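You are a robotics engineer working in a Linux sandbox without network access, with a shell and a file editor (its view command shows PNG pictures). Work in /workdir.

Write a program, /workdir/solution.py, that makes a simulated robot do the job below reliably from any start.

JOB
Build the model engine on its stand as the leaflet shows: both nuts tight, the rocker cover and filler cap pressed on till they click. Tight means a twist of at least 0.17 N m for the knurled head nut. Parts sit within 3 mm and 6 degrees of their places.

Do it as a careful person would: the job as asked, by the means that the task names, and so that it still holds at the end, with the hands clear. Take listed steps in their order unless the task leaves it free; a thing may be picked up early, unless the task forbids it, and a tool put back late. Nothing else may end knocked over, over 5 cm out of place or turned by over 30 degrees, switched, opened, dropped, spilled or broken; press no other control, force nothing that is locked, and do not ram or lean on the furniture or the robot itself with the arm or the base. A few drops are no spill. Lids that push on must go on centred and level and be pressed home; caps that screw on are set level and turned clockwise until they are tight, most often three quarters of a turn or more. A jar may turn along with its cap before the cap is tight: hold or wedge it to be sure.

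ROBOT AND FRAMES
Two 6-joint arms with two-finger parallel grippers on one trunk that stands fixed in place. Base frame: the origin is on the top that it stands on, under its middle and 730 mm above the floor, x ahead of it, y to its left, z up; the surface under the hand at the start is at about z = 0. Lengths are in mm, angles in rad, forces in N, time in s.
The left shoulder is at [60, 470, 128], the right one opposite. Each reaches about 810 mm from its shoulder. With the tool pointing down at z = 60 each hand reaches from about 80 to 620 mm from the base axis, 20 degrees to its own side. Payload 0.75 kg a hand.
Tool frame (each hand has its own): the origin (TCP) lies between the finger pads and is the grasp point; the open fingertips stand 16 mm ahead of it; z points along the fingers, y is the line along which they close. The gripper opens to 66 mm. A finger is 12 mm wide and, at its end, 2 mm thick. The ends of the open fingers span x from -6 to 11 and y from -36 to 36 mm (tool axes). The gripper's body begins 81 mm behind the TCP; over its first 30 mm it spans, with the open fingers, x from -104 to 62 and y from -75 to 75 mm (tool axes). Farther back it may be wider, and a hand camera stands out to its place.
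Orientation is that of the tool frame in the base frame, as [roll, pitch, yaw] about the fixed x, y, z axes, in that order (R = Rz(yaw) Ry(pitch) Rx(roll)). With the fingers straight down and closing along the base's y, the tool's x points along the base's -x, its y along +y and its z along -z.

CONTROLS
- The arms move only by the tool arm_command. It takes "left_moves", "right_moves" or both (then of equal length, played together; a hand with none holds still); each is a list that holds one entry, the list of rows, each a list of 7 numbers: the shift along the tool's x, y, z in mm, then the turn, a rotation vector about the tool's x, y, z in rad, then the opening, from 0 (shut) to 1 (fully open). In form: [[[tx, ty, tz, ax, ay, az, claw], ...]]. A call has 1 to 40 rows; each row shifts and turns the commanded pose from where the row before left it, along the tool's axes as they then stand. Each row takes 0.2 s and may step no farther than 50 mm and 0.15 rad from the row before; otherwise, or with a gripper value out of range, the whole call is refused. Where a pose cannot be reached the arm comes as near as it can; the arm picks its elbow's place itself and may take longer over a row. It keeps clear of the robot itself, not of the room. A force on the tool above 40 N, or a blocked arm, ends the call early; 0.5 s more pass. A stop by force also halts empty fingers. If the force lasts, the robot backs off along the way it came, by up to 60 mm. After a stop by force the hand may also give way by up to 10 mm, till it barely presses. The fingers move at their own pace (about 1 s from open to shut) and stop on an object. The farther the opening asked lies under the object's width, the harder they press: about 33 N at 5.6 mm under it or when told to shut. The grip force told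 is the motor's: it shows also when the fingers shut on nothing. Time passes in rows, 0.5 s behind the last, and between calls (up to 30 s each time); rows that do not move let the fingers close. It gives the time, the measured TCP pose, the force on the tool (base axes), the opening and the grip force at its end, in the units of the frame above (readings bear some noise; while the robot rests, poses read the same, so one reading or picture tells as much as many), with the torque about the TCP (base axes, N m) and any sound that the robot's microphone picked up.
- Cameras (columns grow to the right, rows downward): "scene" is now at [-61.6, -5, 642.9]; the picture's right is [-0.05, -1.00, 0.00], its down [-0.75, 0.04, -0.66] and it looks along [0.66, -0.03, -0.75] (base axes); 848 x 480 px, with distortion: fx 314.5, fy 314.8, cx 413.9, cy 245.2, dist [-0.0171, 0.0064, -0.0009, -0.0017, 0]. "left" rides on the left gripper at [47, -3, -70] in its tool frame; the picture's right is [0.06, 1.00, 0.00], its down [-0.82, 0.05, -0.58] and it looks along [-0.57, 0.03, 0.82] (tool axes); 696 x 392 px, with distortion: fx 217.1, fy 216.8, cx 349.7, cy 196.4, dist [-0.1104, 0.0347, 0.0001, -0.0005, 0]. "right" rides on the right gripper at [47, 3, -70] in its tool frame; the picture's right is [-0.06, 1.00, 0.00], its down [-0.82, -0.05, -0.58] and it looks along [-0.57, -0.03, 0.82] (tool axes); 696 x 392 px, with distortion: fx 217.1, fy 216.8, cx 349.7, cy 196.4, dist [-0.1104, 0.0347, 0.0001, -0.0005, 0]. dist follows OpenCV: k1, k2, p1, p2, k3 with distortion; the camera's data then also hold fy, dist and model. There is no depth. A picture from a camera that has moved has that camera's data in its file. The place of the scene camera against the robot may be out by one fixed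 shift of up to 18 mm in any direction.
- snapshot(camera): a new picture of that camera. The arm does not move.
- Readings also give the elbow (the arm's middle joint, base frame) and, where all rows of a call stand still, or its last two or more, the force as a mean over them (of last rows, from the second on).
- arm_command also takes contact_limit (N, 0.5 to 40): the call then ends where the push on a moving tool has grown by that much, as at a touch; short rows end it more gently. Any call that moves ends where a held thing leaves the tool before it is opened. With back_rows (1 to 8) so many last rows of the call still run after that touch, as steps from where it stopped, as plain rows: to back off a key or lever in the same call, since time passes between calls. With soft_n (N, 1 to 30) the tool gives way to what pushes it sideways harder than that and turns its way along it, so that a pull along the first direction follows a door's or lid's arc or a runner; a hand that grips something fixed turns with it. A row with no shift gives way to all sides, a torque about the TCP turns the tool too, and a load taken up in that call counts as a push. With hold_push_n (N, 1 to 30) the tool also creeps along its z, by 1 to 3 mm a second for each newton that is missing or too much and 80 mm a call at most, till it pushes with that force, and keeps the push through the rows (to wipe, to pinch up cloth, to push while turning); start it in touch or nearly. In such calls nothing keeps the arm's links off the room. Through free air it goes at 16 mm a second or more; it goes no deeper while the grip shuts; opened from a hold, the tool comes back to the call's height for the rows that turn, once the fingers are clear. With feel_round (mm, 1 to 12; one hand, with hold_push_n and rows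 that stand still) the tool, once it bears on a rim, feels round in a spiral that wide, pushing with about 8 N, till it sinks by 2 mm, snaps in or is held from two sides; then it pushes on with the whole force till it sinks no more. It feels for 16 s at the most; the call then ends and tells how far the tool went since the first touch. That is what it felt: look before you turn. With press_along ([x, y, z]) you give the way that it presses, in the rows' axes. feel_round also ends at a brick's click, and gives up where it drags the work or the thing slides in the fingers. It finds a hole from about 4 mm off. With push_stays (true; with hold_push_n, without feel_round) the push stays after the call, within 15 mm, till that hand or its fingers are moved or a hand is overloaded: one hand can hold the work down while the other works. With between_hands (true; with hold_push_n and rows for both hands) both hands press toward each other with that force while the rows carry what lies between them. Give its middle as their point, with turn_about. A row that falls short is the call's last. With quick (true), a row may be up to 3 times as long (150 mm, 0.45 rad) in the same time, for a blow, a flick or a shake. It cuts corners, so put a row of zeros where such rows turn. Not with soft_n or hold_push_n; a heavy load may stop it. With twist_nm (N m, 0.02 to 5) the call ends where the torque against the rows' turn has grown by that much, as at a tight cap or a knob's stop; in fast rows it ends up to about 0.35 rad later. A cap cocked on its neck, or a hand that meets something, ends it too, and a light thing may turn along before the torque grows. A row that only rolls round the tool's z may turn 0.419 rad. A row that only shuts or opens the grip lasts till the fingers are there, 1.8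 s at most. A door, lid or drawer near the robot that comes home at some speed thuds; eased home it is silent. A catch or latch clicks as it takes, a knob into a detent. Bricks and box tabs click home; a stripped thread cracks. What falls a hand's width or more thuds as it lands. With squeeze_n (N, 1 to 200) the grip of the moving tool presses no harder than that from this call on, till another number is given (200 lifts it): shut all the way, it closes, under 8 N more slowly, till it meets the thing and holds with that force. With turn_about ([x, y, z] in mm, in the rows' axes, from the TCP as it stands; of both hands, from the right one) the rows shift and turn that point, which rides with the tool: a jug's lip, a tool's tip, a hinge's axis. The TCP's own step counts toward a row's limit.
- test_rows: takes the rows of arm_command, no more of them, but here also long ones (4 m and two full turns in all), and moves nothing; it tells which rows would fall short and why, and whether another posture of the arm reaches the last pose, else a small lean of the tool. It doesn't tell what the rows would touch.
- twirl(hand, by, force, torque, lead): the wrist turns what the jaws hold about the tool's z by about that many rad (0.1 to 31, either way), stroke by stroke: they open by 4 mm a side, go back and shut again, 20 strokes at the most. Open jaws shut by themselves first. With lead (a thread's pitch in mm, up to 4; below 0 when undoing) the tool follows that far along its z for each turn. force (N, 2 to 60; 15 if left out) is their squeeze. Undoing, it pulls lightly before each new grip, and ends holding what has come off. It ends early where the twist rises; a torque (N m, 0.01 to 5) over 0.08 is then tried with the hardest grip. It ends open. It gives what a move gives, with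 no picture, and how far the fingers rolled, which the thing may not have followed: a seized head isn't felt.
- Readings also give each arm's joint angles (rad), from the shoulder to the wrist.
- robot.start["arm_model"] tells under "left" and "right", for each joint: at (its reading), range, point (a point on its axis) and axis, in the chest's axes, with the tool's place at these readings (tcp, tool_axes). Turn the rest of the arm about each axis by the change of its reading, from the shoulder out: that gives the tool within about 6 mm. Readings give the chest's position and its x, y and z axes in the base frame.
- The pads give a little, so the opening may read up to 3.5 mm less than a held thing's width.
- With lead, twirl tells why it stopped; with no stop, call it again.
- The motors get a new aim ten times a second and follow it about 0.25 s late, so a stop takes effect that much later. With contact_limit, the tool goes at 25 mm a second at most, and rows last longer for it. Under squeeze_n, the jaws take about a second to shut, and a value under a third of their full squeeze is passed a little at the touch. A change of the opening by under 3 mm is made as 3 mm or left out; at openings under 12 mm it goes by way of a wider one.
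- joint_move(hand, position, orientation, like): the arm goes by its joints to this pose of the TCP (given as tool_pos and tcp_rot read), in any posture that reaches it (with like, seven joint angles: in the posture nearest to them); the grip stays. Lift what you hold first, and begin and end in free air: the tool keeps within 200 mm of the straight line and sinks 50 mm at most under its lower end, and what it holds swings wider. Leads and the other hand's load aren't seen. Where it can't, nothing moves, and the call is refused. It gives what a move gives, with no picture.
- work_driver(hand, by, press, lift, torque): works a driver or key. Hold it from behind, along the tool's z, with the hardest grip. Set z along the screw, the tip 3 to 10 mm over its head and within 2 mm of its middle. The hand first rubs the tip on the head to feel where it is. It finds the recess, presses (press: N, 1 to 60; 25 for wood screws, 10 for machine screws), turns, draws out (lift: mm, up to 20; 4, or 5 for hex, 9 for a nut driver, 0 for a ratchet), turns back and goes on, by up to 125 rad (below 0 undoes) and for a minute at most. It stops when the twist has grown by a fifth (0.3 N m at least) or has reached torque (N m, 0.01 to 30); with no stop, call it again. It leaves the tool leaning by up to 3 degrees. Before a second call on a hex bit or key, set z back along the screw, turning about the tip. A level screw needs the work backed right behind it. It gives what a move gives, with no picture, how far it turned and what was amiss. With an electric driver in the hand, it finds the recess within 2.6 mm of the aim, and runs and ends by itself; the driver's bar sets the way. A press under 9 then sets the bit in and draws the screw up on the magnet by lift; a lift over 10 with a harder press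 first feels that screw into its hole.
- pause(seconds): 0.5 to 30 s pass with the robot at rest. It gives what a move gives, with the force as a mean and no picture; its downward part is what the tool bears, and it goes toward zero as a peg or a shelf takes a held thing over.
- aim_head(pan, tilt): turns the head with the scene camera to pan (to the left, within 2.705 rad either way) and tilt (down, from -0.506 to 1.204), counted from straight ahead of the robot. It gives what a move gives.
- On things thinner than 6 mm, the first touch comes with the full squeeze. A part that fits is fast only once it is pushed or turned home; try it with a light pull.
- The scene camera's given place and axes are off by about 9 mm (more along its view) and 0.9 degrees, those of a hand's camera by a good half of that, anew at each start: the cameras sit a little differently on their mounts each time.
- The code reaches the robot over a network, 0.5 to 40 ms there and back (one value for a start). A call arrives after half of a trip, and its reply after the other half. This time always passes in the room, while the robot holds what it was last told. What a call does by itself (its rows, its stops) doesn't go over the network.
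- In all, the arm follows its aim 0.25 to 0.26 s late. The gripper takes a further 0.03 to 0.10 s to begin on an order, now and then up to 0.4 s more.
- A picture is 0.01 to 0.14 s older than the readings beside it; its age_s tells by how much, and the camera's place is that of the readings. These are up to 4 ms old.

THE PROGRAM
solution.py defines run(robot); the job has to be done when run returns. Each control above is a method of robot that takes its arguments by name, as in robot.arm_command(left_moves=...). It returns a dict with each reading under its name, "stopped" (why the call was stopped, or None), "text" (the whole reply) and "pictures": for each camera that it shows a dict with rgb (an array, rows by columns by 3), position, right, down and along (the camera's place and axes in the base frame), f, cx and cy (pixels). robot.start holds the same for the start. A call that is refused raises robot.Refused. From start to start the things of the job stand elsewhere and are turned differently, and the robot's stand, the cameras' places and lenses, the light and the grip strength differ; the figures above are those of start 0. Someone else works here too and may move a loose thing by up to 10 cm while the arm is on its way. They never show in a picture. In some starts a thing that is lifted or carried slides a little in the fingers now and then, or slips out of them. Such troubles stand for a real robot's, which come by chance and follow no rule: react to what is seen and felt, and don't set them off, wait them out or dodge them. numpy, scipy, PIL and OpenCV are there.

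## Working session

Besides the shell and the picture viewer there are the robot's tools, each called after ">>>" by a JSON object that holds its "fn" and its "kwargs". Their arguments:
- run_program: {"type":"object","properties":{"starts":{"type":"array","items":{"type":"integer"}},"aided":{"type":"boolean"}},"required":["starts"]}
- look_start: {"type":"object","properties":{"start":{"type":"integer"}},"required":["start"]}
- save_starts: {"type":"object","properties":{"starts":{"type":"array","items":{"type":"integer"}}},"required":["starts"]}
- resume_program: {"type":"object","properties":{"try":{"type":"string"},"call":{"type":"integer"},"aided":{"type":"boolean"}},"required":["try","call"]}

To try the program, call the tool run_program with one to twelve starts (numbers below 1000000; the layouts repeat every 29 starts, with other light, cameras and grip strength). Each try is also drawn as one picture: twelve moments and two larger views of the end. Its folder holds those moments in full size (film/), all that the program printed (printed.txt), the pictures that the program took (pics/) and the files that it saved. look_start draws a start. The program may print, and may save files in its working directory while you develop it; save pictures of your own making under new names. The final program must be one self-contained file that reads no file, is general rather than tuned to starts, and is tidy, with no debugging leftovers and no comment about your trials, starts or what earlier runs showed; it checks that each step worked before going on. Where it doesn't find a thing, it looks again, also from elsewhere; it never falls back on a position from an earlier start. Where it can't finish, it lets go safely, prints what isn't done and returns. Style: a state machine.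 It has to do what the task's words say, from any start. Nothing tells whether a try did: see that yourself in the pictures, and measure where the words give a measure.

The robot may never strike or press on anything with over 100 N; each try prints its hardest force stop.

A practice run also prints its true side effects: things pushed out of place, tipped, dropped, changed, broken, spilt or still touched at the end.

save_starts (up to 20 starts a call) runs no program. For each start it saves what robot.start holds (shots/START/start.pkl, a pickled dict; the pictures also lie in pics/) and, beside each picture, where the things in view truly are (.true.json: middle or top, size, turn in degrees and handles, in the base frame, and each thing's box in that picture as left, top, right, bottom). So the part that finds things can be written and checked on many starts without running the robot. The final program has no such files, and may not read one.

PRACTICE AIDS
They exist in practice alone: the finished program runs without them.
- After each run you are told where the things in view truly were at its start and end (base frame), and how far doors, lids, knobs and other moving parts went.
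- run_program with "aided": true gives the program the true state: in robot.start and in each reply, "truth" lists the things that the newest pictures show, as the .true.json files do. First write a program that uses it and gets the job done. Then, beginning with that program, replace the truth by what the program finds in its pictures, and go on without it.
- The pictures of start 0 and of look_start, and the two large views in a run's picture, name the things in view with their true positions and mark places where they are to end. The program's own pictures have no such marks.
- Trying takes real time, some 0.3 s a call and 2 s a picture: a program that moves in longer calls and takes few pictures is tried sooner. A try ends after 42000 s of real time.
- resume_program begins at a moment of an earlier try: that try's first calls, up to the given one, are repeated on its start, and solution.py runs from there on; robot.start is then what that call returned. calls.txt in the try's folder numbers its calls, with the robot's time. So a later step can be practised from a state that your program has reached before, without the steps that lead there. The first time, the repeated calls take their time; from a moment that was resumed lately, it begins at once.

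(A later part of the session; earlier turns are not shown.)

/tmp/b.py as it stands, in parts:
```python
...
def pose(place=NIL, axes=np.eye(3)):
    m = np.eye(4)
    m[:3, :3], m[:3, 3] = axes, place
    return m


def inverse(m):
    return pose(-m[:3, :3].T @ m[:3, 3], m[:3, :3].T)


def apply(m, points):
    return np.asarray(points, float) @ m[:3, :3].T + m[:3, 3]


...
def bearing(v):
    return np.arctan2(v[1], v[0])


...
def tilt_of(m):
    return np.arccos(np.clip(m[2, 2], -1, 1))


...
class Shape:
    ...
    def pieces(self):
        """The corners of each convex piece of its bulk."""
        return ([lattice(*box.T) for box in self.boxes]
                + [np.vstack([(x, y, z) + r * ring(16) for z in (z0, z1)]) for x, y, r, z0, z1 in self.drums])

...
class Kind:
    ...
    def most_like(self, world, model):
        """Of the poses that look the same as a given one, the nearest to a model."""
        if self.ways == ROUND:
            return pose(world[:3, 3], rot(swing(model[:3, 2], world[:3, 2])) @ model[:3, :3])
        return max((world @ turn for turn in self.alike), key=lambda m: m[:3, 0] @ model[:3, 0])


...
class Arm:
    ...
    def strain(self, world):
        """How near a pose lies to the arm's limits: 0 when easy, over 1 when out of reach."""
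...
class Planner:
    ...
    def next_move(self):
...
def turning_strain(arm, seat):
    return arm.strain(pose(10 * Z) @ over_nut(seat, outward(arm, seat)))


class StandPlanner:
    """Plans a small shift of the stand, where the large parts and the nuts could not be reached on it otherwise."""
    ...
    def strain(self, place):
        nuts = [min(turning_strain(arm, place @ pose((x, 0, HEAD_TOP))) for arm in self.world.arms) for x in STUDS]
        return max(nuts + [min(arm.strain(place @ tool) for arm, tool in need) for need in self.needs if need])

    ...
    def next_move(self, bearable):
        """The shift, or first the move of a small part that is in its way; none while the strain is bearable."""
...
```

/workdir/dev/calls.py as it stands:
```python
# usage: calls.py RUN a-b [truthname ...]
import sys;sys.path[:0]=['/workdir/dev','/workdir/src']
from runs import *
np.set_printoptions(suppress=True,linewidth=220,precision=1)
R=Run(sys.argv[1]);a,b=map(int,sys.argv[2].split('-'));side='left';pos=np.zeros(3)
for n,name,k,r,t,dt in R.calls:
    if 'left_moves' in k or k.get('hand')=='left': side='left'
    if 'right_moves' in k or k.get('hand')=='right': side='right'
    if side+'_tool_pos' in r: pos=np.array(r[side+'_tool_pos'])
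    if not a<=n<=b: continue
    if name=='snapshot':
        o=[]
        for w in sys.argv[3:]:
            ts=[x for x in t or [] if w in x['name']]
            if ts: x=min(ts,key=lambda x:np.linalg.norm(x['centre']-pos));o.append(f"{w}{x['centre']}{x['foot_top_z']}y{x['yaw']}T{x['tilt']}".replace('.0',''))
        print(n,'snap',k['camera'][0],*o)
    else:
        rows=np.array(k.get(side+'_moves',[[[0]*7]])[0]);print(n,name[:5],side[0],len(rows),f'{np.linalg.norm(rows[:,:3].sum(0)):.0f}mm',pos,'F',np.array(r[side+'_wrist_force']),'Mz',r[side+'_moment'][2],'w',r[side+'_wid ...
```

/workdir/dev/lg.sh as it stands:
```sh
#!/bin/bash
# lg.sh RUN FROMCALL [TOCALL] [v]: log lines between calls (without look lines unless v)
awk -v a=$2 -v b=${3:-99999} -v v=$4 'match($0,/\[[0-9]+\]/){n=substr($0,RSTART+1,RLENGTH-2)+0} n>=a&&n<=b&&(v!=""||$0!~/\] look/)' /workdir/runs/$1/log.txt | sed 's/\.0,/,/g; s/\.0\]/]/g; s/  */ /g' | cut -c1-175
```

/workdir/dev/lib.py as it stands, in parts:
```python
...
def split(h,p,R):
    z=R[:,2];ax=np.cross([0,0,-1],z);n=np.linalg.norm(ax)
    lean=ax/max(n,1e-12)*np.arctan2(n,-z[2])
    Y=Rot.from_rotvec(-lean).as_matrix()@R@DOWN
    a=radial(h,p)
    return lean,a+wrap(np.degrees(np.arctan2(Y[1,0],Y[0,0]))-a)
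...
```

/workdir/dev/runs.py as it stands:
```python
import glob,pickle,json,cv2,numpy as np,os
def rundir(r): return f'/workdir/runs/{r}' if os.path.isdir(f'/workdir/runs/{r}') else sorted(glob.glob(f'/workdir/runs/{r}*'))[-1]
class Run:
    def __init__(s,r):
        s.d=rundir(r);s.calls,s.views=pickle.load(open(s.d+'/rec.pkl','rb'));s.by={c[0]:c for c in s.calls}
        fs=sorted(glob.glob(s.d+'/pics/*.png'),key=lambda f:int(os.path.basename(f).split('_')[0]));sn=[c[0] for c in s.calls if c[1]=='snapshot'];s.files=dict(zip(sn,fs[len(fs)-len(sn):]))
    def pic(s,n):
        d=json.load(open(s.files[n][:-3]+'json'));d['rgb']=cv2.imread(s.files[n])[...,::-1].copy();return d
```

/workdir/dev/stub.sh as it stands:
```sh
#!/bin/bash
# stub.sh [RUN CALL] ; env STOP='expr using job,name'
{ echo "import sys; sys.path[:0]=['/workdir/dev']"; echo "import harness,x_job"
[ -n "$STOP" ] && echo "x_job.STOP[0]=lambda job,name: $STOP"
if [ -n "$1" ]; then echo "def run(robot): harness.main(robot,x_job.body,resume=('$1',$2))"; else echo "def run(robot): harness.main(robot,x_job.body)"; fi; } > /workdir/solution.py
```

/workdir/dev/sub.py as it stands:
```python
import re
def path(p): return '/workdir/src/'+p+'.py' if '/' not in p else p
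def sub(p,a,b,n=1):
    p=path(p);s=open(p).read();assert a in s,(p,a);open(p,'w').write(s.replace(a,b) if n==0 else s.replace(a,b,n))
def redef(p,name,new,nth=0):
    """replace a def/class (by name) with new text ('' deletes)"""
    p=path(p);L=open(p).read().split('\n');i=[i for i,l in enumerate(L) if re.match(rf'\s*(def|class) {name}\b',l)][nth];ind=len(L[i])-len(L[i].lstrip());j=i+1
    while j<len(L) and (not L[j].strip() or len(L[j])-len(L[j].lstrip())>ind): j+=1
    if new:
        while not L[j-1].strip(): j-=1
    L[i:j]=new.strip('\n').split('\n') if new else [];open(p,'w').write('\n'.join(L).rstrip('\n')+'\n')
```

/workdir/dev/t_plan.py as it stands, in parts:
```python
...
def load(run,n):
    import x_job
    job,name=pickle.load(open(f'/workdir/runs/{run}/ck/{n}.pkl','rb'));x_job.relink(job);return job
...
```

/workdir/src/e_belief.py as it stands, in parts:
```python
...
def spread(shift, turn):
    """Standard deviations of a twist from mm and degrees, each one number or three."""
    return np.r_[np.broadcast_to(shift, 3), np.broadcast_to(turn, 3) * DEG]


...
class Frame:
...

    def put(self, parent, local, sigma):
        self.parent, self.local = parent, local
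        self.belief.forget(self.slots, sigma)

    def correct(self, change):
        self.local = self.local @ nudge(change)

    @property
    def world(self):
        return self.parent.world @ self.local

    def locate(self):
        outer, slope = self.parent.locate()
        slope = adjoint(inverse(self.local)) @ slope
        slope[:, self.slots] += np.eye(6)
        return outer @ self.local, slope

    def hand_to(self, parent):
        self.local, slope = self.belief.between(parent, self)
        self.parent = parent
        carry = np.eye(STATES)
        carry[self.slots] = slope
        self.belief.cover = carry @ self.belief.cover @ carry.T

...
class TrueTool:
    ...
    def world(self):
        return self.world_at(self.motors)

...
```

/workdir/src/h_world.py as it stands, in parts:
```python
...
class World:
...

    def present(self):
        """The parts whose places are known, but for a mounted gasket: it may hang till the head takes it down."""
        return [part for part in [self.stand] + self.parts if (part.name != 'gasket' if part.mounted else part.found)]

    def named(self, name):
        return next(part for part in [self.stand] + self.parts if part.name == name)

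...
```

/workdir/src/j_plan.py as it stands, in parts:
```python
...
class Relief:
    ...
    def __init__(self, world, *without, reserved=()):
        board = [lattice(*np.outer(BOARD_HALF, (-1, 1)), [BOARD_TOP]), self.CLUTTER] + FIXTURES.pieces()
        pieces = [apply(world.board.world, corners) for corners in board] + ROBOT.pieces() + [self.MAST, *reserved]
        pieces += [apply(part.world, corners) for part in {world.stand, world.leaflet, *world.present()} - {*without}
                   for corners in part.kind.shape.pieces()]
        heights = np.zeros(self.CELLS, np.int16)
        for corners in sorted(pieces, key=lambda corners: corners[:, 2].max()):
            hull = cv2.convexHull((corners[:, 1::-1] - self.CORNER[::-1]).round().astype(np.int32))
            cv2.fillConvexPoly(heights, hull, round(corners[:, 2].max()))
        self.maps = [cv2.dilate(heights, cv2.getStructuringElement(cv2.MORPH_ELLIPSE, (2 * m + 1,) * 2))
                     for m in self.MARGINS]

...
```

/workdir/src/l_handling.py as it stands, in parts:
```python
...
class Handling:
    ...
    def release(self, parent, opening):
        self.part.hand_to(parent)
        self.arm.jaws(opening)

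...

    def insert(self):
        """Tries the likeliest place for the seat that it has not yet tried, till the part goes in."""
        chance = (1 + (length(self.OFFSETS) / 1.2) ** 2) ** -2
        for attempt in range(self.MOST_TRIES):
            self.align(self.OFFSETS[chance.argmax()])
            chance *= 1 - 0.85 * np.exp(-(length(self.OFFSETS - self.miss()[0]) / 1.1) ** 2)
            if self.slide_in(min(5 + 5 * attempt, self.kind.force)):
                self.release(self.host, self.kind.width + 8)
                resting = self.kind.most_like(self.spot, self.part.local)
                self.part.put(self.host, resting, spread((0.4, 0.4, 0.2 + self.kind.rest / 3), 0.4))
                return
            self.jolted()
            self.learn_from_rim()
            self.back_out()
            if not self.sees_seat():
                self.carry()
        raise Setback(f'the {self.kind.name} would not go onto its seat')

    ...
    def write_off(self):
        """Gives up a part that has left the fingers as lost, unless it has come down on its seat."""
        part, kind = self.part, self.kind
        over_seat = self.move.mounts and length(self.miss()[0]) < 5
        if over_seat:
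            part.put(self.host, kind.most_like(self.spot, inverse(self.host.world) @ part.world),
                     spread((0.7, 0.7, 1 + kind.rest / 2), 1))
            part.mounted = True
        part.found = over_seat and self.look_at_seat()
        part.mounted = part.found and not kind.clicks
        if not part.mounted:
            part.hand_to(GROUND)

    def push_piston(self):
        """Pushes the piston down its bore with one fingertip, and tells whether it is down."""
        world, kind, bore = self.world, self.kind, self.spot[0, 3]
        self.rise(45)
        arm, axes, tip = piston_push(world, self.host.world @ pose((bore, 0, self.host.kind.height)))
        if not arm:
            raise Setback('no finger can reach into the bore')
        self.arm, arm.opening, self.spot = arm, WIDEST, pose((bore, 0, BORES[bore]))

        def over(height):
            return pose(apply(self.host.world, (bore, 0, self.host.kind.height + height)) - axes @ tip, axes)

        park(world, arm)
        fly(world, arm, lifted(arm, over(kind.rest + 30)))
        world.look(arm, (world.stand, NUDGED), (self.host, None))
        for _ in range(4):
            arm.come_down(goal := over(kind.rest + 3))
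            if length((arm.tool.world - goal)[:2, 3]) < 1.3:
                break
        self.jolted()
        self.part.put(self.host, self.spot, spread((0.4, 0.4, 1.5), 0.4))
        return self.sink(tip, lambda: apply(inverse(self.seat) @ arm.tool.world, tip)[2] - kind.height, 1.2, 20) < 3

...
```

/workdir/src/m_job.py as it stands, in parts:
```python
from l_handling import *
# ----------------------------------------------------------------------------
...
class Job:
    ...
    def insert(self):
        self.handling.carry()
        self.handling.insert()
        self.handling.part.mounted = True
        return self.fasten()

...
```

```bash
cd /workdir && cat > /tmp/e.py <<'E'
import sys; sys.path.insert(0,'dev')
from sub import *
redef('h_world','present','''
    def present(self):
        return [part for part in [self.stand] + self.parts if part.found or part.mounted]
''')
sub('j_plan',"""        pieces += [apply(part.world, corners) for part in {world.stand, world.leaflet, *world.present()} - {*without}
                   for corners in part.kind.shape.pieces()]
""","""        pieces += [apply(part.world, corners) for part in {world.stand, world.leaflet, *world.present()} - {*without}
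                   for corners in part.kind.shape.pieces() if not (part.mounted and part.name == 'gasket')]
""")
sub('l_handling',"""                self.release(self.host, self.kind.width + 8)
                resting = self.kind.most_like(self.spot, self.part.local)
                self.part.put(self.host, resting, spread((0.4, 0.4, 0.2 + self.kind.rest / 3), 0.4))
                return
""","""                return self.leave_on_seat()
""")
sub('l_handling',"""    def insert(self):""","""    def leave_on_seat(self):
        kind, gasket = self.kind, self.world.named('gasket')
        self.release(self.host, kind.width + 8)
        self.part.seat_at(self.spot, spread((0.4, 0.4, 0.2 + kind.rest / 3), 0.4))
        if kind.name == 'head':
            gasket.seat_at(pose(gasket.kind.seats[0]), spread(0.4, 0.4))

    def insert(self):""")
sub('l_handling',"""            part.put(self.host, kind.most_like(self.spot, inverse(self.host.world) @ part.world),
                     spread((0.7, 0.7, 1 + kind.rest / 2), 1))
            part.mounted = True
""","""            part.hand_to(self.host)
            part.seat_at(self.spot, spread((0.7, 0.7, 1 + kind.rest / 2), 1))
""")
sub('l_handling',"self.part.put(self.host, self.spot, spread((0.4, 0.4, 1.5), 0.4))","self.part.seat_at(self.spot, spread((0.4, 0.4, 1.5), 0.4))")
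sub('m_job',"        self.handling.part.mounted = True\n","")
sub('h_world',"""    @property
    def shape(self):""","""    def seat_at(self, spot, sigma):
        self.put(self.parent, self.kind.most_like(spot, self.local), sigma)
        self.mounted = True

    @property
    def shape(self):""")
E
python3 /tmp/e.py; cat src/e_belief.py | sed -n 1,110p; ls runs/034_start118/ck
```

```text
from d_linkage import *
# ----------------------------------------------------------------------------
# Belief: one Kalman filter over the arms' errors, the cameras' mounts and the parts
# ----------------------------------------------------------------------------

STATES = 192


def spread(shift, turn):
    """Standard deviations of a twist from mm and degrees, each one number or three."""
    return np.r_[np.broadcast_to(shift, 3), np.broadcast_to(turn, 3) * DEG]


class Belief:
    def __init__(self):
        self.cover = np.zeros((STATES, STATES))
        self.members = []

    def enrol(self, member, count):
        first = self.members[-1].slots.stop if self.members else 0
        self.members.append(member)
        return slice(first, first + count)

    def forget(self, slots, sigma):
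        self.cover[slots] = self.cover[:, slots] = 0
        self.cover[slots, slots] = np.diag(np.square(sigma))

    def between(self, outer, inner):
        """The pose of one frame in another, and its twist for a change of each state."""
        (a, da), (b, db) = outer.locate(), inner.locate()
        relative = inverse(a) @ b
        return relative, db - adjoint(inverse(relative)) @ da

    def doubt(self, outer, inner):
        slope = self.between(outer, inner)[1]
        return slope @ self.cover @ slope.T

    def update(self, slope, weight, pull):
        """Takes in a measurement of slope @ state, given as its weight and weight @ innovation."""
        gain = self.cover @ slope.T @ np.linalg.inv(np.eye(len(pull)) + weight @ slope @ self.cover @ slope.T)
        change = gain @ pull
        self.cover -= gain @ weight @ (slope @ self.cover)
        self.cover = (self.cover + self.cover.T) / 2
        for member in self.members:
            member.correct(change[member.slots])


class Ground:
    world = np.eye(4)

    def locate(self):
        return self.world, np.zeros((6, STATES))

    def relax(self):
        pass


GROUND = Ground()


class Frame:
    """An uncertain pose that rides on another frame."""

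    def __init__(self, belief, parent=GROUND, local=np.eye(4), sigma=np.zeros(6)):
        self.belief, self.slots = belief, belief.enrol(self, 6)
        self.put(parent, local, sigma)

    def put(self, parent, local, sigma):
        self.parent, self.local = parent, local
        self.belief.forget(self.slots, sigma)

    def correct(self, change):
        self.local = self.local @ nudge(change)

    @property
    def world(self):
        return self.parent.world @ self.local

    def locate(self):
        outer, slope = self.parent.locate()
        slope = adjoint(inverse(self.local)) @ slope
        slope[:, self.slots] += np.eye(6)
        return outer @ self.local, slope

    def hand_to(self, parent):
        self.local, slope = self.belief.between(parent, self)
        self.parent = parent
        carry = np.eye(STATES)
        carry[self.slots] = slope
        self.belief.cover = carry @ self.belief.cover @ carry.T

    def loosen(self, sigma, about=np.eye(4)):
        """Allows for a move since it was last seen, along and about the axes of a pose in its own frame."""
        root = adjoint(about) * sigma
        self.belief.cover[self.slots, self.slots] += root @ root.T

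    def pin(self, outer, relative, sigma, about=np.eye(4)):
        """Takes in that it stands at a pose in another frame, to within sigma."""
        now, slope = self.belief.between(outer, self)
        weight = np.diag(1 / np.square(sigma))
        self.belief.update(adjoint(inverse(about)) @ slope, weight,
                           weight @ twist_of(inverse(now @ about) @ relative @ about))


class Oversize:
    """By what share a part looks larger than its shape, and so nearer than it is."""

    def __init__(self, belief, sigma):
        self.belief, self.slots, self.sigma, self.share = belief, belief.enrol(self, 1), sigma, 0.0
        self.loosen()
148.pkl
160.pkl
167.pkl
177.pkl
182.pkl
191.pkl
196.pkl
208.pkl
220.pkl
234.pkl
236.pkl
259.pkl
27.pkl
271.pkl
290.pkl
292.pkl
301.pkl
313.pkl
321.pkl
330.pkl
343.pkl
376.pkl
378.pkl
4.pkl
417.pkl
428.pkl
440.pkl
448.pkl
450.pkl
458.pkl
471.pkl
487.pkl
498.pkl
500.pkl
513.pkl
525.pkl
542.pkl
554.pkl
556.pkl
589.pkl
600.pkl
617.pkl
624.pkl
626.pkl
637.pkl
649.pkl
690.pkl
692.pkl
696.pkl
699.pkl
75.pkl
```

```bash
cd /workdir && cat dev/t_plan.py | head -50; OMP_NUM_THREADS=1 python3 - <<'E'
import sys;sys.path[:0]=['/workdir/dev','/workdir/src']
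sys.argv=sys.argv[:1]
from t_plan import *
job=load('034_start118',692)
w=job.world;k,seat=job.steps[0];p=w.named('head')
m=Planner(w,p,w.stand.world@pose(seat)).next_move();print(m.cost,m.arm and m.arm.side,m.mounts)
E
```

```text
from col import *
from m_job import *
import json
def may_go(s,T):
    W=apply(T,hand_points(66))-s.linkage.shoulder*Y;W[:,1]=abs(W[:,1])
    return min(length(np.maximum(W-(114,40,43),0)).min()-59.6,np.hypot(np.maximum(length(W[:,:2]-(38,0))-52,0),np.maximum(W[:,2]-128,0)).min()-12)>4
Arm.may_go=may_go
def load(run,n):
    import x_job
    job,name=pickle.load(open(f'/workdir/runs/{run}/ck/{n}.pkl','rb'));x_job.relink(job);return job
def true_world(s):
    st=pickle.load(open(f'shots/{s}/start.pkl','rb'));T={}
    class F: start=st
    for c in('scene','left','right'):
        try: T.update({(t['name'],tuple(t['centre'])):t for t in json.load(open(f'shots/{s}/pics/000_{c}.true.json'))['things']})
        except FileNotFoundError: pass
    w=World(F)
    for a in w.arms: a.stands_at(PARKED[a.side])
    g=tpose([t for t in T.values() if tname(t['name'])=='gasket'][0]);w.board.local=pose(g[:3,3]*(1,1,0),g[:3,:3])@spin(90*DEG)@pose((-30,-212,0));w.leaflet.put(w.board,pose((178,0,0)),spread(1,1))
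    for t in T.values():
        k=tname(t['name'])
        if not k: continue
        p=next(p for p in [w.stand]+w.parts if p.name==k and not p.found);P=tpose(t)
        if t['tilt']>(.5 if k=='stand' else 3):
            out,_=w.edge_near(np.array(t['centre']));A=rot(t['tilt']*DEG*cross(Z,out))@rot(t['yaw']*DEG*Z);P=pose(t['centre'],A)@pose(-p.kind.height/2*Z)
        p.put(GROUND,P,spread(1,1));p.found=True
    return w
if __name__=='__main__':
  for r in sys.argv[1:]:
    w=true_world(r);o=[]
    for i in range(4):
        t0=time.time();m=StandPlanner(w).next_move(.8+.1*sum("stand" in x for x in o))
        if not m.arm: break
        o.append(f'MOVE {m.part.name} {time.time()-t0:.0f}s {m.arm.side} {m.cost:.1f} {(m.goal-m.start)[:2,3]} {twist_of(inverse(m.start)@m.goal)[5]/DEG:.0f}');m.part.local=m.goal
    for k in KINDS:
        for seat in k.seats:
            ps=sorted([p for p in w.parts if p.kind is k and p.found and not p.mounted],key=lambda part: (round(tilt_of(part.world)), part.middle[0]))
            p=(ps or [p for p in w.parts if p.kind is k and not p.mounted])[0];S=w.named(k.host).world@pose(seat);d=[]
            for i in range(4*bool(ps)):
                T0=tilt_of(p.world)/DEG;m=Planner(w,p,S).next_move()
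                if not m.arm: d.append('NO');break
                if not m.mounts or m.cost>2.9 or i: d.append(f'T{T0:.0f}'*int(T0>3)+f'{m.arm.side[0]}{m.cost:.1f}/'+','.join(str(round(180-tilt_of(e@m.grasp.tool)/DEG)) for e in (m.start,m.goal)[m.mounts:]))
                if m.mounts: break
                p.local=m.goal if tilt_of(m.goal)>.7 else pose((*m.goal[:2,3],9))@spin(bearing(m.goal[:3,0]))
            if d: o.append(k.name[-5:]+':'+'>'.join(d))
            p.put(w.named(k.host),pose(seat),spread(1,1));p.mounted=p.found=True
            if k.name=='piston':
                a,ax,tip=piston_push(w,S@pose(25*Z))
                if not a or ax[2,2]>-.99: o.append('push'+('12' if a else 'NO'))
    print(r,*o,flush=True)
0.832025973054189 right True
```

```bash
cd /workdir && OMP_NUM_THREADS=1 python3 dev/t_plan.py 26 | tail -3; python3 dev/build.py final /tmp/b.py; STOP="job.setbacks>=3" dev/stub.sh
```

```text
26
lines 2717 unused [] long []
```

>>> {"fn": "run_program", "kwargs": {"starts": [147,120], "aided": true}}

```text
start 147: the program ran to its end; ended at 1195 s after 1275 calls; force stops 1, the hardest at 41 N; side effects: none; picture: runs/035_start147/film.png
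truly, at the start (base frame, mm): engine display stand middle [261.0, -163.0, 69.0], turned -6.0 degrees; model engine block middle [477.0, 165.0, 30.0], turned -90.0 degrees; model piston middle [207.0, 18.0, 21.0], turned 165.0 degrees; model piston middle [232.0, -45.0, 21.0], turned -72.0 degrees; model piston middle [223.0, 285.0, 21.0], turned -176.0 degrees; model piston middle [271.0, 306.0, 21.0], turned 178.0 degrees; model head gasket middle [392.0, 165.0, 19.0], turned -90.0 degrees; model cylinder head middle [461.0, -252.0, 28.0], turned -90.0 degrees; model air cleaner middle [295.0, -361.0, 18.0], turned 63.0 degrees; model exhaust stack middle [387.0, -274.0, 39.0], turned 19.0 degrees; model radiator core middle [452.0, 283.0, 54.0], turned -90.0 degrees; model oil filter middle [264.0, 108.0, 26.0], turned 72.0 degrees; knurled head nut middle [396.0, -458.0, 7.0], turned -106.0 degrees; knurled head nut middle [336.0, -281.0, 16.0], turned 149.0 degrees; model rocker cover middle [210.0, -301.0, 21.0], turned -17.0 degrees; model filler cap middle [470.0, -378.0, 16.0], turned 121.0 degrees
truly, at the end (base frame, mm): engine display stand middle [243.0, -121.0, 69.0], turned -27.0 degrees; model engine block middle [249.0, -125.0, 73.0], turned -27.0 degrees; model head gasket middle [248.0, -125.0, 95.0], turned 153.0 degrees; model cylinder head middle [249.0, -122.0, 115.0], turned -27.0 degrees; model air cleaner middle [267.0, -86.0, 133.0], turned 111.0 degrees; model exhaust stack middle [255.0, -172.0, 142.0], turned 60.0 degrees; model radiator core middle [163.0, -81.0, 67.0], turned 153.0 degrees; model oil filter middle [185.0, -138.0, 40.0], turned 92.0 degrees; knurled head nut middle [298.0, -151.0, 124.0], turned 173.0 degrees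; knurled head nut middle [199.0, -99.0, 122.0], turned -160.0 degrees; model rocker cover middle [247.0, -125.0, 128.0], turned 152.0 degrees; model filler cap middle [247.0, -125.0, 140.0], turned 179.0 degrees; silicone tub middle [647.0, 443.0, 50.0], turned -76.0 degrees; yellow resin bottle middle [677.0, -477.0, 63.0], turned -98.0 degrees; teal resin bottle middle [647.0, -572.0, 63.0], turned -118.0 degrees; engine project board middle [362.0, -47.0, 12.0], turned -90.0 degrees
LEFT [] stopped in row 3 (right hand): the force on the tool passed its limit at 41 N (the readings are from after the stop); the commanded pose is now the measured one

start 120: the program ran to its end; ended at 1136 s after 1014 calls; force stops 0; side effects: none; picture: runs/035_start120/film.png
truly, at the start (base frame, mm): engine display stand middle [352.0, -36.0, 70.0], turned -89.0 degrees; model engine block middle [462.0, 103.0, 30.0], turned -102.0 degrees; model piston middle [540.0, 292.0, 12.0], turned -35.0 degrees; model piston middle [202.0, -86.0, 21.0], turned 20.0 degrees; model piston middle [259.0, 329.0, 21.0], turned -45.0 degrees; model piston middle [505.0, 253.0, 21.0], turned 89.0 degrees; model head gasket middle [380.0, 168.0, 19.0], turned -89.0 degrees; model cylinder head middle [453.0, -248.0, 28.0], turned -89.0 degrees; model air cleaner middle [425.0, -430.0, 16.0], turned 118.0 degrees; model exhaust stack middle [296.0, -247.0, 39.0], turned -60.0 degrees; model radiator core middle [438.0, 286.0, 54.0], turned -89.0 degrees; model oil filter middle [206.0, 268.0, 26.0], turned 94.0 degrees; knurled head nut middle [225.0, 2.0, 16.0], turned 129.0 degrees; knurled head nut middle [204.0, 80.0, 16.0], turned -25.0 degrees; model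 rocker cover middle [205.0, -304.0, 21.0], turned 104.0 degrees; model filler cap middle [358.0, -244.0, 16.0], turned -55.0 degrees
truly, at the end (base frame, mm): engine display stand middle [353.0, -27.0, 70.0], turned -87.0 degrees; model engine block middle [353.0, -34.0, 74.0], turned -87.0 degrees; model head gasket middle [353.0, -34.0, 96.0], turned -87.0 degrees; model cylinder head middle [357.0, -34.0, 116.0], turned -87.0 degrees; model air cleaner middle [397.0, -31.0, 134.0], turned -139.0 degrees; model exhaust stack middle [317.0, -65.0, 143.0], turned -42.0 degrees; model radiator core middle [347.0, 62.0, 70.0], turned -87.0 degrees; model oil filter middle [308.0, 15.0, 42.0], turned -11.0 degrees; knurled head nut middle [357.0, -90.0, 124.0], turned 46.0 degrees; knurled head nut middle [350.0, 21.0, 124.0], turned -109.0 degrees; model rocker cover middle [353.0, -34.0, 129.0], turned 94.0 degrees; model filler cap middle [353.0, -34.0, 141.0], turned -19.0 degrees; silicone tub middle [647.0, 443.0, 50.0], turned -76.0 degrees; engine project board middle [352.0, -44.0, 12.0], turned -89.0 degrees; yellow resin bottle middle [677.0, -477.0, 63.0], turned -98.0 degrees; teal resin bottle middle [647.0, -572.0, 63.0], turned -118.0 degrees
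LEFT [] the fingers did not get round the nut
```

```bash
cd /workdir && for d in runs/035_*; do dev/brief.sh $(basename $d); done
```

```text
++++++ SEARCH[27,t55]i+i+i+i+i+i+i+ii+i+iiii+
[70] adiator l0.6 [0,0] aaaa end 0.0 [0.2 -0.5] 0.0 |0.74
[106]  filter l1.9 [20,20] aa end -4.7 [1.7 1.6] 0.1 |0.76
[136] block l2.0 [20,20] aa t2.5/0.1 t-2.0/0.2 t-10.3/0.0 end 0.4 [0.2 -1.2] 0.9 |0.92
[243] piston r0.7 [1,0] aaaa end 16.4 [0.4 0.1] 0.1 |0.98
[283] piston l1.6 [19,20] a RIM1.4 a end 16.0 [0.2 -0.3] 0.0 |0.96
[325] piston l1.2 [10,10] aaaa end 15.2 [0.1 0.2] 0.1 |0.97
[371] piston l1.9 [10,10] aaaaa end 15.9 [-0.4 0.6] 0.1 |0.92
[410] gasket l1.7 [20,20] aa t5.4/0.5 t0.9/0.6 t-5.2/0.7 t-13.0/0.8 |0.88
[450] head r0.9 [0,0] aa t4.9/0.3 t0.2/0.2 t-3.8/0.2 t-9.4/0.2 end 0.5 [0.5 -0.9] 0.0 |0.75
[557] nut l1.2 [10,10] aaaa RIM1.1 aa end 6.6 [0.1 -0.5] 0.0.,,,,,, !!the fingers did not get round the nut RECOVER[606,t617].,.,,.,,.,.,,.,,.,,., STOP[668] the torque grew by th,, T0.18,0.18,0.24,0.26] |0.77
[745] nut r0.8 [0,0] aa end 6.8 [0. -0.7] 0.0.,.,.,,.,.,,.,.,,.,,.,,.,, STOP[845] the torque grew by th,,,,, T0.2,0.24,0.25,0.29] |0.76
[868] r cover r0.9 [3,0] aaa SNAP end 0.3 [0.5 0.7] 0.7 |0.92
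[900] ler cap r0.5 [0,0] aaaa SNAP end -1.0 [0.1 0.1] 0.2 |0.9
[934] t stack r0.5 [0,0] aaa end 0.7 [1.5 0.6] 0.2 |0.75
[966] cleaner r2.0 [10,15]  SET_DOWN[977,t1094]
[985] cleaner r1.0 [10,10] aa end -0.1 [0.8 0.5] 0.5 |0.71 FINISH[1013,t1133]
The engine is built.
END 1014 1136.5 3147 53
++++++ SEARCH[27,t56]i+i+i+i+i+i+i+ii+i+iiiii+
[137] adiator l1.1 [0,0]  SET_DOWN[149,t138]
[157] adiator r5.4 [9,9]  DRAG[167,t161]
[172] adiator r2.8 [9,9]  DRAG[181,t178]
[195] adiator l1.7 [0,1] aaa end 0.3 [0. -0.5] 0.3 |0.83
[248]  filter r2.4 [20,20] a end 1.4 [0.3 0.5] 0.1 |0.73
[282] block l3.7 [40,40]  SET_DOWN[294,t269]
[310] block r0.7 [0,2] aaa t4.6/0.2 t0.4/0.0 t-6.0/0.3 end 0.2 [-1.1 0.1] 0.2 |0.91
[411] piston r0.7 [0,2] aa end 15.2 [0.9 -0.3] 0.0 |0.98
[451] piston l1.8 [20,20] aaa end 16.1 [0.5 -1.4] 0.1 |0.93
[499] piston l1.9 [20,20] a end 16.5 [0. -1.8] 0.4 |0.9
[571] piston r0.8 [0,1] aaa end 16.6 [0.4 -0.] 0.0 |0.97 !!the gasket is out of reach RECOVER[617,t509] SEARCH[617,t509]+
[632] gasket l2.3 [30,31] aaa t2.0/0.3 t-5.2/3.0 t-11.1/1.9 t-17.2/2.9 |0.9[-0.4 0. 2.1 -0. 0.1 0.1]
[677] head r0.8 [0,1] aa t2.9/0.1 t-0.6/0.2 t-6.3/0.1 STOP[723] the force on the tool !!stopped in row 3 (right hand): the force on the tool passed i RECOVER[723,t620]aaa t6.0/0.2 t-0.5/0.1 t-8.4/0.0 end 1.1 [1.6 1.2] 0.1 |0.75
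[827] nut r0.8 [0,1] aa end 7.0 [0.2 -0.2] 0.0.,.,.,,.,,.,.,.,., STOP[908] the torque grew by th,, T0.19,0.22,0.27,0.25] |0.69[0.2 0.3 1.6 -0.2 0.5 0. ]
[989] nut r9.8 [38,52]  SET_DOWN[1000,t846]
[1017] nut l3.9 [53,38]  SET_DOWN[1029,t876]
[1037] nut r0.7 [0,2] a end 7.4 [0.2 0.2] 0.0.,,.,.,.,.,.,,.,.,, STOP[1118] the torque grew by th,, T0.06,0.04,0.22,0.36] |0.69
[1152] r cover r1.0 [1,1] aaa SNAP end 0.0 [-0.4 0.4] 0.2 |0.87
[1186] ler cap r0.5 [0,1] aaa SNAP end -0.9 [0.2 -0.2] 0.1 |0.89
[1217] t stack r0.5 [0,1] aa end 0.2 [0.9 1.1] 0.0 |0.66
[1245] cleaner r0.5 [0,1] aaa end -0.5 [0.5 1.] 0.2 |0.47 FINISH[1274,t1191]
The engine is built.
END 1275 1194.5 3540 68
```

```bash
cd /workdir && dev/lg.sh 035_start147 712 726; python3 dev/calls.py 035_start147 714-727 "cylinder head" | cut -c1-150; dev/lg.sh 035_start120 594 616
```

```text
 thread -6.3 0.1 [-0.8 -0.4 -0. ]
 sink 12.0 F0 -> 4.9 [-0.3 -0.1 -0. ] [1.4 2. 1.3]
 sink 9.9 F0 -> 1.3 [-0. 0.2 -0. ] [-1.7 0.1 15.6]
 sink 6.3 F0 -> 1.3 [-0.1 0.3 -0. ] [-1.1 1.2 15.7]
 sink 6.0 F5 -> 1.5 [-0.2 0.3 -0. ] [-0.7 0.5 20.2]
 sink 5.0 F0 -> 1.5 [-0.2 0.4 -0. ] [-1. 0. 13.9]
 sink 5.0 F5 -> 1.6 [-0.2 0.4 -0. ] [-0.3 0.6 19.1]
 sink 5.0 F10 -> 1.7 [-0.2 0.4 -0. ] [-0.3 1.5 23.9]
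 sink 5.0 F15 -> 1.6 [ 0. 0.7 -0. ] [ 0.7 1.9 29.8]
 sink 5.0 F20 -> 1.6 [0.1 0.8 0. ] [-0.7 1.2 31.8]
 [723] arm_command stopped in row 3 (right hand): the force on the tool passed its limit at 41 N (the readings are from after the stop); the commanded pose is now the measured
Setback: stopped in row 3 (right hand): the force on the tool passed its limit at 41 N (the readings are from after the stop); the commanded pose is now the measured one
== [723] t=620 real=1305 RECOVER head me [ 245.6 -110.1 110.1] z96.5 y-27.4 T2.8 | true [247, -114, 130] [110, 150] y-28.0 T1
== [726] t=624 real=1358 INSERT head me [ 245.1 -110.5 125. ] z111.3 y-27.5 T2.8 | true [247, -114, 130] [110, 150] y-28.0 T1
714 arm_c r 4 18mm [ 248.7 -114.6  132.3] F [1.4 2.  1.3] Mz 0.02 w 22.2  
715 arm_c r 4 10mm [ 248.9 -114.4  128.8] F [-1.7  0.1 15.6] Mz -0.02 w 22.2  
716 arm_c r 3 0mm [ 248.8 -114.4  128.8] F [-1.1  1.2 15.7] Mz 0.0 w 22.2  
717 arm_c r 3 5mm [ 248.6 -114.7  129. ] F [-0.7  0.5 20.2] Mz -0.03 w 22.2  
718 arm_c r 3 7mm [ 248.6 -114.6  129. ] F [-1.   0.  13.9] Mz -0.02 w 22.2  
719 arm_c r 3 6mm [ 248.5 -114.8  129.1] F [-0.3  0.6 19.1] Mz 0.0 w 22.2  
720 arm_c r 3 6mm [ 248.4 -114.9  129.2] F [-0.3  1.5 23.9] Mz 0.02 w 22.2  
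721 arm_c r 3 6mm [ 248.5 -114.8  129.1] F [ 0.7  1.9 29.8] Mz 0.03 w 22.4  
722 arm_c r 3 6mm [ 248.6 -114.8  129.1] F [-0.7  1.2 31.8] Mz 0.01 w 22.4  
723 arm_c r 3 6mm [ 248.4 -114.6  129.2] F [1.3 1.1 4.4] Mz 0.0 w 22.4  stopped in row 3 (right hand): the force on the to
724 pause r 1 0mm [ 248.4 -114.6  129.2] F [ 0.8 -0.1  2.8] Mz -0.02 w 22.4  
725 joint r 1 0mm [ 248.3 -114.9  129.5] F [0.3 1.1 1.1] Mz 0.04 w 22.4  
726 arm_c r 3 22mm [ 248.  -114.6  144. ] F [ 1.5  1.3 -3. ] Mz 0.02 w 22.4  
727 arm_c r 5 33mm [ 246.2 -115.   186.9] F [-1.9 -2.7 -2. ] Mz -0.01 w 22.4  
 end 6.6 [ 0.1 -0.5 0. ] 0.0
== [595] t=600 real=1190 SCREW nut me [349.7 13.1 123.2] z116.2 y14.5 T0.1 | true [351, 12, 130] [123, 137] y-8.0 T0
 nut miss [1.1 1.4 1.8] [-56.1 -0.1 113.3] 2.0
 nut miss [ 0.1 -1. 4.6] [-56.1 -0.1 113.3] 1.5
 nut miss [-0.7 2. 1.3] [-56.1 -0.1 113.3] 0.3
 nut miss [0. 1.4 5.3] [-56.1 -0.1 113.3] 1.8
 nut miss [-1.4 0.1 7. ] [-56.1 -0.1 113.3] 2.0
 nut miss [-0.7 1. 4.6] [-56.1 -0.1 113.3] 1.0
Setback: the fingers did not get round the nut
== [606] t=617 real=1203 RECOVER nut me [349. 13.7 129. ] z122.0 y14.8 T0.1 | true [351, 12, 130] [123, 137] y-8.0 T0
== [608] t=620 real=1205 SCREW nut me [349. 13.7 129. ] z122.0 y14.8 T0.1 | true [351, 12, 130] [123, 137] y-8.0 T0
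 nut miss [0.5 0.7 0.1] [-56. -0.1 113.7] 1.3
 stroke 2.79 0.08 21.1 [-0.2 0. 23.4]
== [615] t=631 real=1271 SCREW nut me [349.2 13.4 129.4] z122.4 y14.8 T0.1 | true [351, 12, 130] [123, 137] y-8.0 T0
```

```bash
cd /workdir && cat > dev/joints.py <<'E'
import sys;sys.path[:0]=['/workdir/dev','/workdir/src']
from runs import *
R=Run(sys.argv[1]);a,b=map(int,sys.argv[2].split('-'));s=sys.argv[3]
for n,name,k,r,t,dt in R.calls:
    if a<=n<=b and s+'_tcp_rot' in r: print(n,name[:5],r[s+'_tool_pos'],np.round(np.degrees(r[s+'_tcp_rot']),1),r[s+'_joint angles'],r[s+'_wrist_force'],[l for l in r['text'].split('\n') if 'short' in l or 'near' in l][:1])
E
python3 dev/joints.py 035_start120 596-613 left; cat src/d_linkage.py | sed -n 5,60p
```

```text
596 arm_c [349.1, 3.9, 167.5] [178.8  13.1 118.7] [1.019, 0.531, 0.0, 1.021, -0.01, 1.361, -0.049] [-1.5, 0.7, -3.1] []
597 arm_c [350.2, 6.5, 161.9] [178.9   2.1 120.8] [1.018, 0.724, 0.0, 0.684, -0.019, 1.696, -0.017] [-5.2, 7.6, -2.4] []
598 arm_c [350.2, 5.4, 150.5] [179.1   1.9 120.9] [1.018, 0.724, 0.0, 0.723, -0.016, 1.662, -0.016] [5.8, -9.5, 1.4] []
599 arm_c [348.4, 6.7, 151.8] [-178.7   -1.7  -78.9] [1.018, 0.709, 0.0, 0.749, -0.01, 1.648, 2.782] [4.2, -6.4, -0.8] []
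601 arm_c [349.9, 7.4, 138.5] [-178.3   -1.7  -78.8] [1.018, 0.7, 0.0, 0.808, -0.016, 1.595, 2.782] [5.4, -9.0, 2.0] []
602 arm_c [348.9, 5.0, 141.4] [-178.7   -2.2  -78.8] [1.018, 0.703, 0.0, 0.792, -0.009, 1.6, 2.784] [5.3, -7.7, 1.5] []
603 arm_c [348.1, 8.1, 138.0] [-178.4   -1.8  -78.7] [1.019, 0.689, 0.0, 0.827, -0.014, 1.585, 2.786] [5.9, -8.6, 0.3] []
604 arm_c [348.8, 7.4, 142.1] [-178.3   -2.1  -78.8] [1.018, 0.689, 0.0, 0.813, -0.016, 1.592, 2.784] [6.4, -8.1, 1.8] []
605 arm_c [347.3, 6.1, 143.8] [-178.4   -2.   -78.6] [1.021, 0.696, 0.0, 0.798, -0.014, 1.606, 2.789] [4.4, -6.7, 2.0] []
606 arm_c [348.1, 7.0, 141.4] [-178.3   -2.   -78.6] [1.019, 0.693, 0.0, 0.812, -0.016, 1.593, 2.789] [5.0, -8.1, 1.0] []
607 pause [347.9, 6.9, 141.4] [-178.3   -2.   -78.6] [1.021, 0.693, 0.0, 0.812, -0.016, 1.593, 2.789] [6.4, -7.7, 1.5] []
608 arm_c [347.7, 7.1, 141.2] [-178.3   -2.   -78.6] [1.021, 0.691, 0.0, 0.817, -0.016, 1.592, 2.789] [4.2, -4.5, -1.0] []
609 arm_c [347.7, 7.3, 154.6] [-178.4   -1.8  -78.7] [1.021, 0.7, 0.0, 0.752, -0.016, 1.648, 2.786] [-4.9, 7.3, -2.3] []
610 arm_c [347.4, 6.4, 154.4] [-178.5   -2.   -78.4] [1.021, 0.702, 0.0, 0.75, -0.012, 1.646, 2.793] [-3.7, 6.6, -3.0] []
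612 arm_c [349.4, 6.6, 136.8] [-178.4   -1.6  -78.5] [1.019, 0.705, 0.0, 0.803, -0.016, 1.597, 2.789] [4.9, -7.3, 1.3] []
613 arm_c [348.7, 7.0, 137.8] [-178.5   -1.4  -78.5] [1.019, 0.703, 0.0, 0.803, -0.016, 1.6, 2.789] [-2.4, 4.3, -0.3] []

FLANGE = rot(-90 * DEG * Y) @ DOWN


class Linkage:
    """Waist, shoulder, elbow and a roll-pitch-roll wrist; all angles are zero with the arm straight up."""

    def __init__(self, model, chest):
        points = np.array(model['point']) + chest
        self.shoulder = points[1]
        self.links = length(np.diff([points[1], points[3], points[5], model['tcp'] + chest], axis=0))

    def chain(self, q):
        """The tool's pose, and a point on each joint's axis with that axis."""
        waist = rot(q[0] * Z)
        fore = waist @ rot((q[1] + q[2] - np.pi / 2) * Y)
        rolled = fore @ rot(q[3] * X)
        hand = rolled @ rot(q[4] * Y) @ rot(q[5] * X)
        elbow = self.shoulder + self.links[0] * waist @ (np.sin(q[1]), 0, np.cos(q[1]))
        wrist = elbow + self.links[1] * fore[:, 0]
        tool = pose(wrist + self.links[2] * hand[:, 0], hand @ FLANGE)
        return (tool, np.array([self.shoulder, self.shoulder, elbow, wrist, wrist, wrist]),
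                np.array([Z, waist[:, 1], waist[:, 1], fore[:, 0], rolled[:, 1], hand[:, 0]]))

    def tool(self, q):
        return self.chain(q)[0]

    def jacobian(self, q):
        """The tool's twist in its own frame for a turn of each joint."""
        tool, points, axes = self.chain(q)
        return np.hstack([cross(axes, tool[:3, 3] - points) @ tool[:3, :3], axes @ tool[:3, :3]]).T

    def levers(self, q):
        """The hand's lever for gravity about each joint, in units of the forearm's length."""
        tool, points, axes = self.chain(q)
        return (cross(apply(tool, -110 * Z) - points, -Z) * axes).sum(1) / self.links[1]

    def angles(self, tool):
        """The joint angles for a pose; the elbow is straight where it is out of reach."""
        upper, fore, hand = self.links
        wrist = apply(tool, -hand * Z) - self.shoulder
        elbow = np.arccos(np.clip((wrist @ wrist - upper ** 2 - fore ** 2) / (2 * upper * fore), -1, 1))
        shoulder = (np.arctan2(length(wrist[:2]), wrist[2])
                    - np.arctan2(fore * np.sin(elbow), upper + fore * np.cos(elbow)))
        m = (rot(bearing(wrist) * Z) @ rot((shoulder + elbow - np.pi / 2) * Y)).T @ tool[:3, :3] @ FLANGE.T
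        return np.array([bearing(wrist), shoulder, elbow, np.arctan2(m[1, 0], -m[2, 0]),
                         np.arccos(np.clip(m[0, 0], -1, 1)), np.arctan2(m[0, 1], m[0, 2])])
```

```bash
cd /workdir && dev/lg.sh 035_start147 149 196 | grep -v "sight\|inspect" | cut -c1-170; OMP_NUM_THREADS=1 python3 - <<'E'
import sys;sys.path[:0]=['/workdir/dev','/workdir/src']
sys.argv=sys.argv[:1]
from t_plan import *
import os
for run in ('035_start147','034_start118'):
  for n in sorted(int(x[:-4]) for x in os.listdir(f'runs/{run}/ck')):
    if 70<n<200 or 600<n<640:
        job=load(run,n);w=job.world;sp=StandPlanner(w);P=w.stand.world
        print(run,n,P[:3,3].round(1),round(bearing(P[:3,0])/DEG,1),round(tilt_of(P)/DEG,1),[round(min(turning_strain(arm, P @ pose((x, 0, HEAD_TOP))) for arm in w.arms),2) for x in STUDS],[round(min(arm.strain(P @ tool) for arm, tool in need),2) for need in sp.needs if need])
E
```

```text
== [149] t=138 real=134 SET_DOWN radiator me [230.2 -42.8 53.2] z41.2 y1.2 T0.8 | true [232, -45, 53] [41, 65] y-72.0 T0
 sink 4.0 F0 -> 0.3 [-207. -34.7 -0. ] [-0.2 -1.8 3.3]
 sink 3.3 F0 -> 0.3 [-207. -34.8 -0. ] [ 0.2 0.1 10.1]
== [157] t=147 real=147 CHOOSE radiator me [269.4 36.5 21. ] z9.0 y-0.1 T0.0 | true [272, 35, 21] [9, 33] y-73.0 T0
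== [157] t=147 real=149 PICK radiator me [ 259.5 -160.1 38. ] z8.1 y-6.1 T0.8 | true [261, -163, 69] [6, 131] y-6.0 T1
 move stand right cost 5.4 mounts False lean [9, 9] goal [ 246.9 -124.6 8.1] T1
== [167] t=161 real=163 DRAG radiator me [ 259.4 -160. 37.7] z7.8 y-6.0 T0.9 | true [261, -163, 69] [6, 131] y-6.0 T1
 drag F3 [-21.3 34.9 0. ] [-12. 19.5 0.5] [-1.6 -7.8 0.5]
 drag F3 [-12. 19.5 0. ] [-1.9 4.3 0.9] [-1.1 -8.9 0.4]
== [172] t=169 real=182 CHOOSE radiator me [ 240.9 -125.9 37.2] z7.4 y-27.0 T1.2 | true [243, -128, 69] [5, 132] y-27.0 T1
== [172] t=169 real=183 PICK radiator me [ 240.9 -125.9 37.2] z7.4 y-27.0 T1.2 | true [243, -128, 69] [5, 132] y-27.0 T1
 move stand right cost 2.8 mounts False lean [9, 9] goal [ 243.5 -110.3 7.4] T1
== [181] t=178 real=194 DRAG radiator me [ 241.3 -125.5 37.3] z7.5 y-26.7 T1.1 | true [243, -128, 69] [6, 132] y-27.0 T1
 drag F3 [-5.6 18.9 -0. ] [-3.5 4.6 0.2] [ -0.6 -12.5 3.8]
== [185] t=183 real=205 CHOOSE radiator me [ 239. -111.7 37. ] z7.2 y-27.3 T1.5 | true [241, -114, 69] [5, 132] y-27.0 T1
== [195] t=183 real=206 PICK radiator me [450.7 286.3 53.9] z8.9 y90.3 T0.2 | true [452, 283, 54] [9, 99] y-90.0 T0
 move radiator left cost 1.7 mounts True lean [0, 1] goal [160.3 -70.9 20.7] T1
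035_start147 137 [ 267.8 -161.1    8. ] -6.1 0.9 [0.0, 0.0] [np.float64(2.02), np.float64(3.58), np.float64(3.23), 0.0]
035_start147 149 [ 267.9 -161.     8.1] -6.1 0.9 [0.0, 0.0] [np.float64(2.01), np.float64(3.58), np.float64(3.23), 0.0]
035_start147 157 [ 267.9 -161.     8.1] -6.1 0.8 [0.0, 0.0] [np.float64(2.01), np.float64(3.59), np.float64(3.23), 0.0]
035_start147 167 [ 267.8 -160.9    7.8] -6.0 0.9 [0.0, 0.0] [np.float64(2.0), np.float64(3.56), np.float64(3.21), 0.0]
035_start147 172 [ 248.6 -129.6    7.4] -27.0 1.2 [0.0, 0.0] [0.0, np.float64(0.96), np.float64(0.54), 0.0]
035_start147 181 [ 249.  -129.3    7.5] -26.7 1.1 [0.0, 0.0] [0.0, np.float64(0.94), np.float64(0.52), 0.0]
035_start147 185 [ 246.8 -115.6    7.2] -27.3 1.5 [0.0, 0.0] [0.0, np.float64(0.33), 0.0, 0.0]
035_start147 195 [ 246.8 -115.6    7.2] -27.3 1.5 [0.0, 0.0] [0.0, np.float64(0.33), 0.0, 0.0]
035_start147 604 [ 246.4 -114.5    7.3] -27.3 1.3 [0.0, 0.0] [0.0, 0.0, 0.0, 0.0]
035_start147 606 [ 246.8 -114.5    7.3] -27.3 1.3 [0.0, 0.0] [0.0, 0.0, 0.0, 0.0]
035_start147 617 [ 246.8 -114.5    7.3] -27.3 1.3 [0.0, 0.0] [0.0, 0.0, 0.0]
035_start147 621 [ 247.  -114.4    7.4] -27.4 1.3 [0.0, 0.0] [0.0, 0.0, 0.0, 0.0]
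035_start147 632 [ 247.  -114.4    7.4] -27.4 1.3 [0.0, 0.0] [0.0, 0.0, 0.0, 0.0]
034_start118 75 [ 267.8 -161.2    7.7] -6.1 0.9 [0.0, 0.0] [np.float64(2.03), np.float64(3.14), np.float64(3.24), 0.0]
034_start118 148 [ 267.8 -161.2    7.7] -6.1 0.9 [0.0, 0.0] [np.float64(2.03), np.float64(3.14), np.float64(3.24), 0.0]
034_start118 160 [ 267.9 -161.2    7.7] -6.1 0.9 [0.0, 0.0] [np.float64(2.01), np.float64(3.59), np.float64(3.24), 0.0]
034_start118 167 [ 267.9 -161.1    7.7] -6.2 0.9 [0.0, 0.0] [np.float64(2.01), np.float64(3.59), np.float64(3.23), 0.0]
034_start118 177 [ 268.  -161.1    7.5] -6.1 0.8 [0.0, 0.0] [np.float64(1.96), np.float64(3.53), np.float64(3.18), 0.0]
034_start118 182 [ 250.3 -129.     7.2] -26.8 1.1 [0.0, 0.0] [0.0, np.float64(1.01), np.float64(0.59), 0.0]
034_start118 191 [ 250.4 -129.3    7.4] -26.7 1.2 [0.0, 0.0] [0.0, np.float64(0.99), np.float64(0.58), 0.0]
034_start118 196 [ 251.3 -105.1    6.7] -27.3 1.3 [0.0, 0.0] [0.0, np.float64(0.04), 0.0, 0.0]
034_start118 617 [ 251.3 -104.2    7.4] -27.4 1.4 [0.0, 0.0] [0.0, 0.0, 0.0, 0.0]
034_start118 624 [ 251.4 -104.3    7.3] -27.4 1.4 [0.0, 0.0] [0.0, 0.0, 0.0, 0.0]
034_start118 626 [ 251.4 -104.5    7.3] -27.4 1.4 [0.0, 0.0] [0.0, 0.0, 0.0, 0.0]
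034_start118 637 [ 251.4 -104.5    7.3] -27.4 1.4 [0.0, 0.0] [0.0, 0.0, 0.0, 0.0]
```

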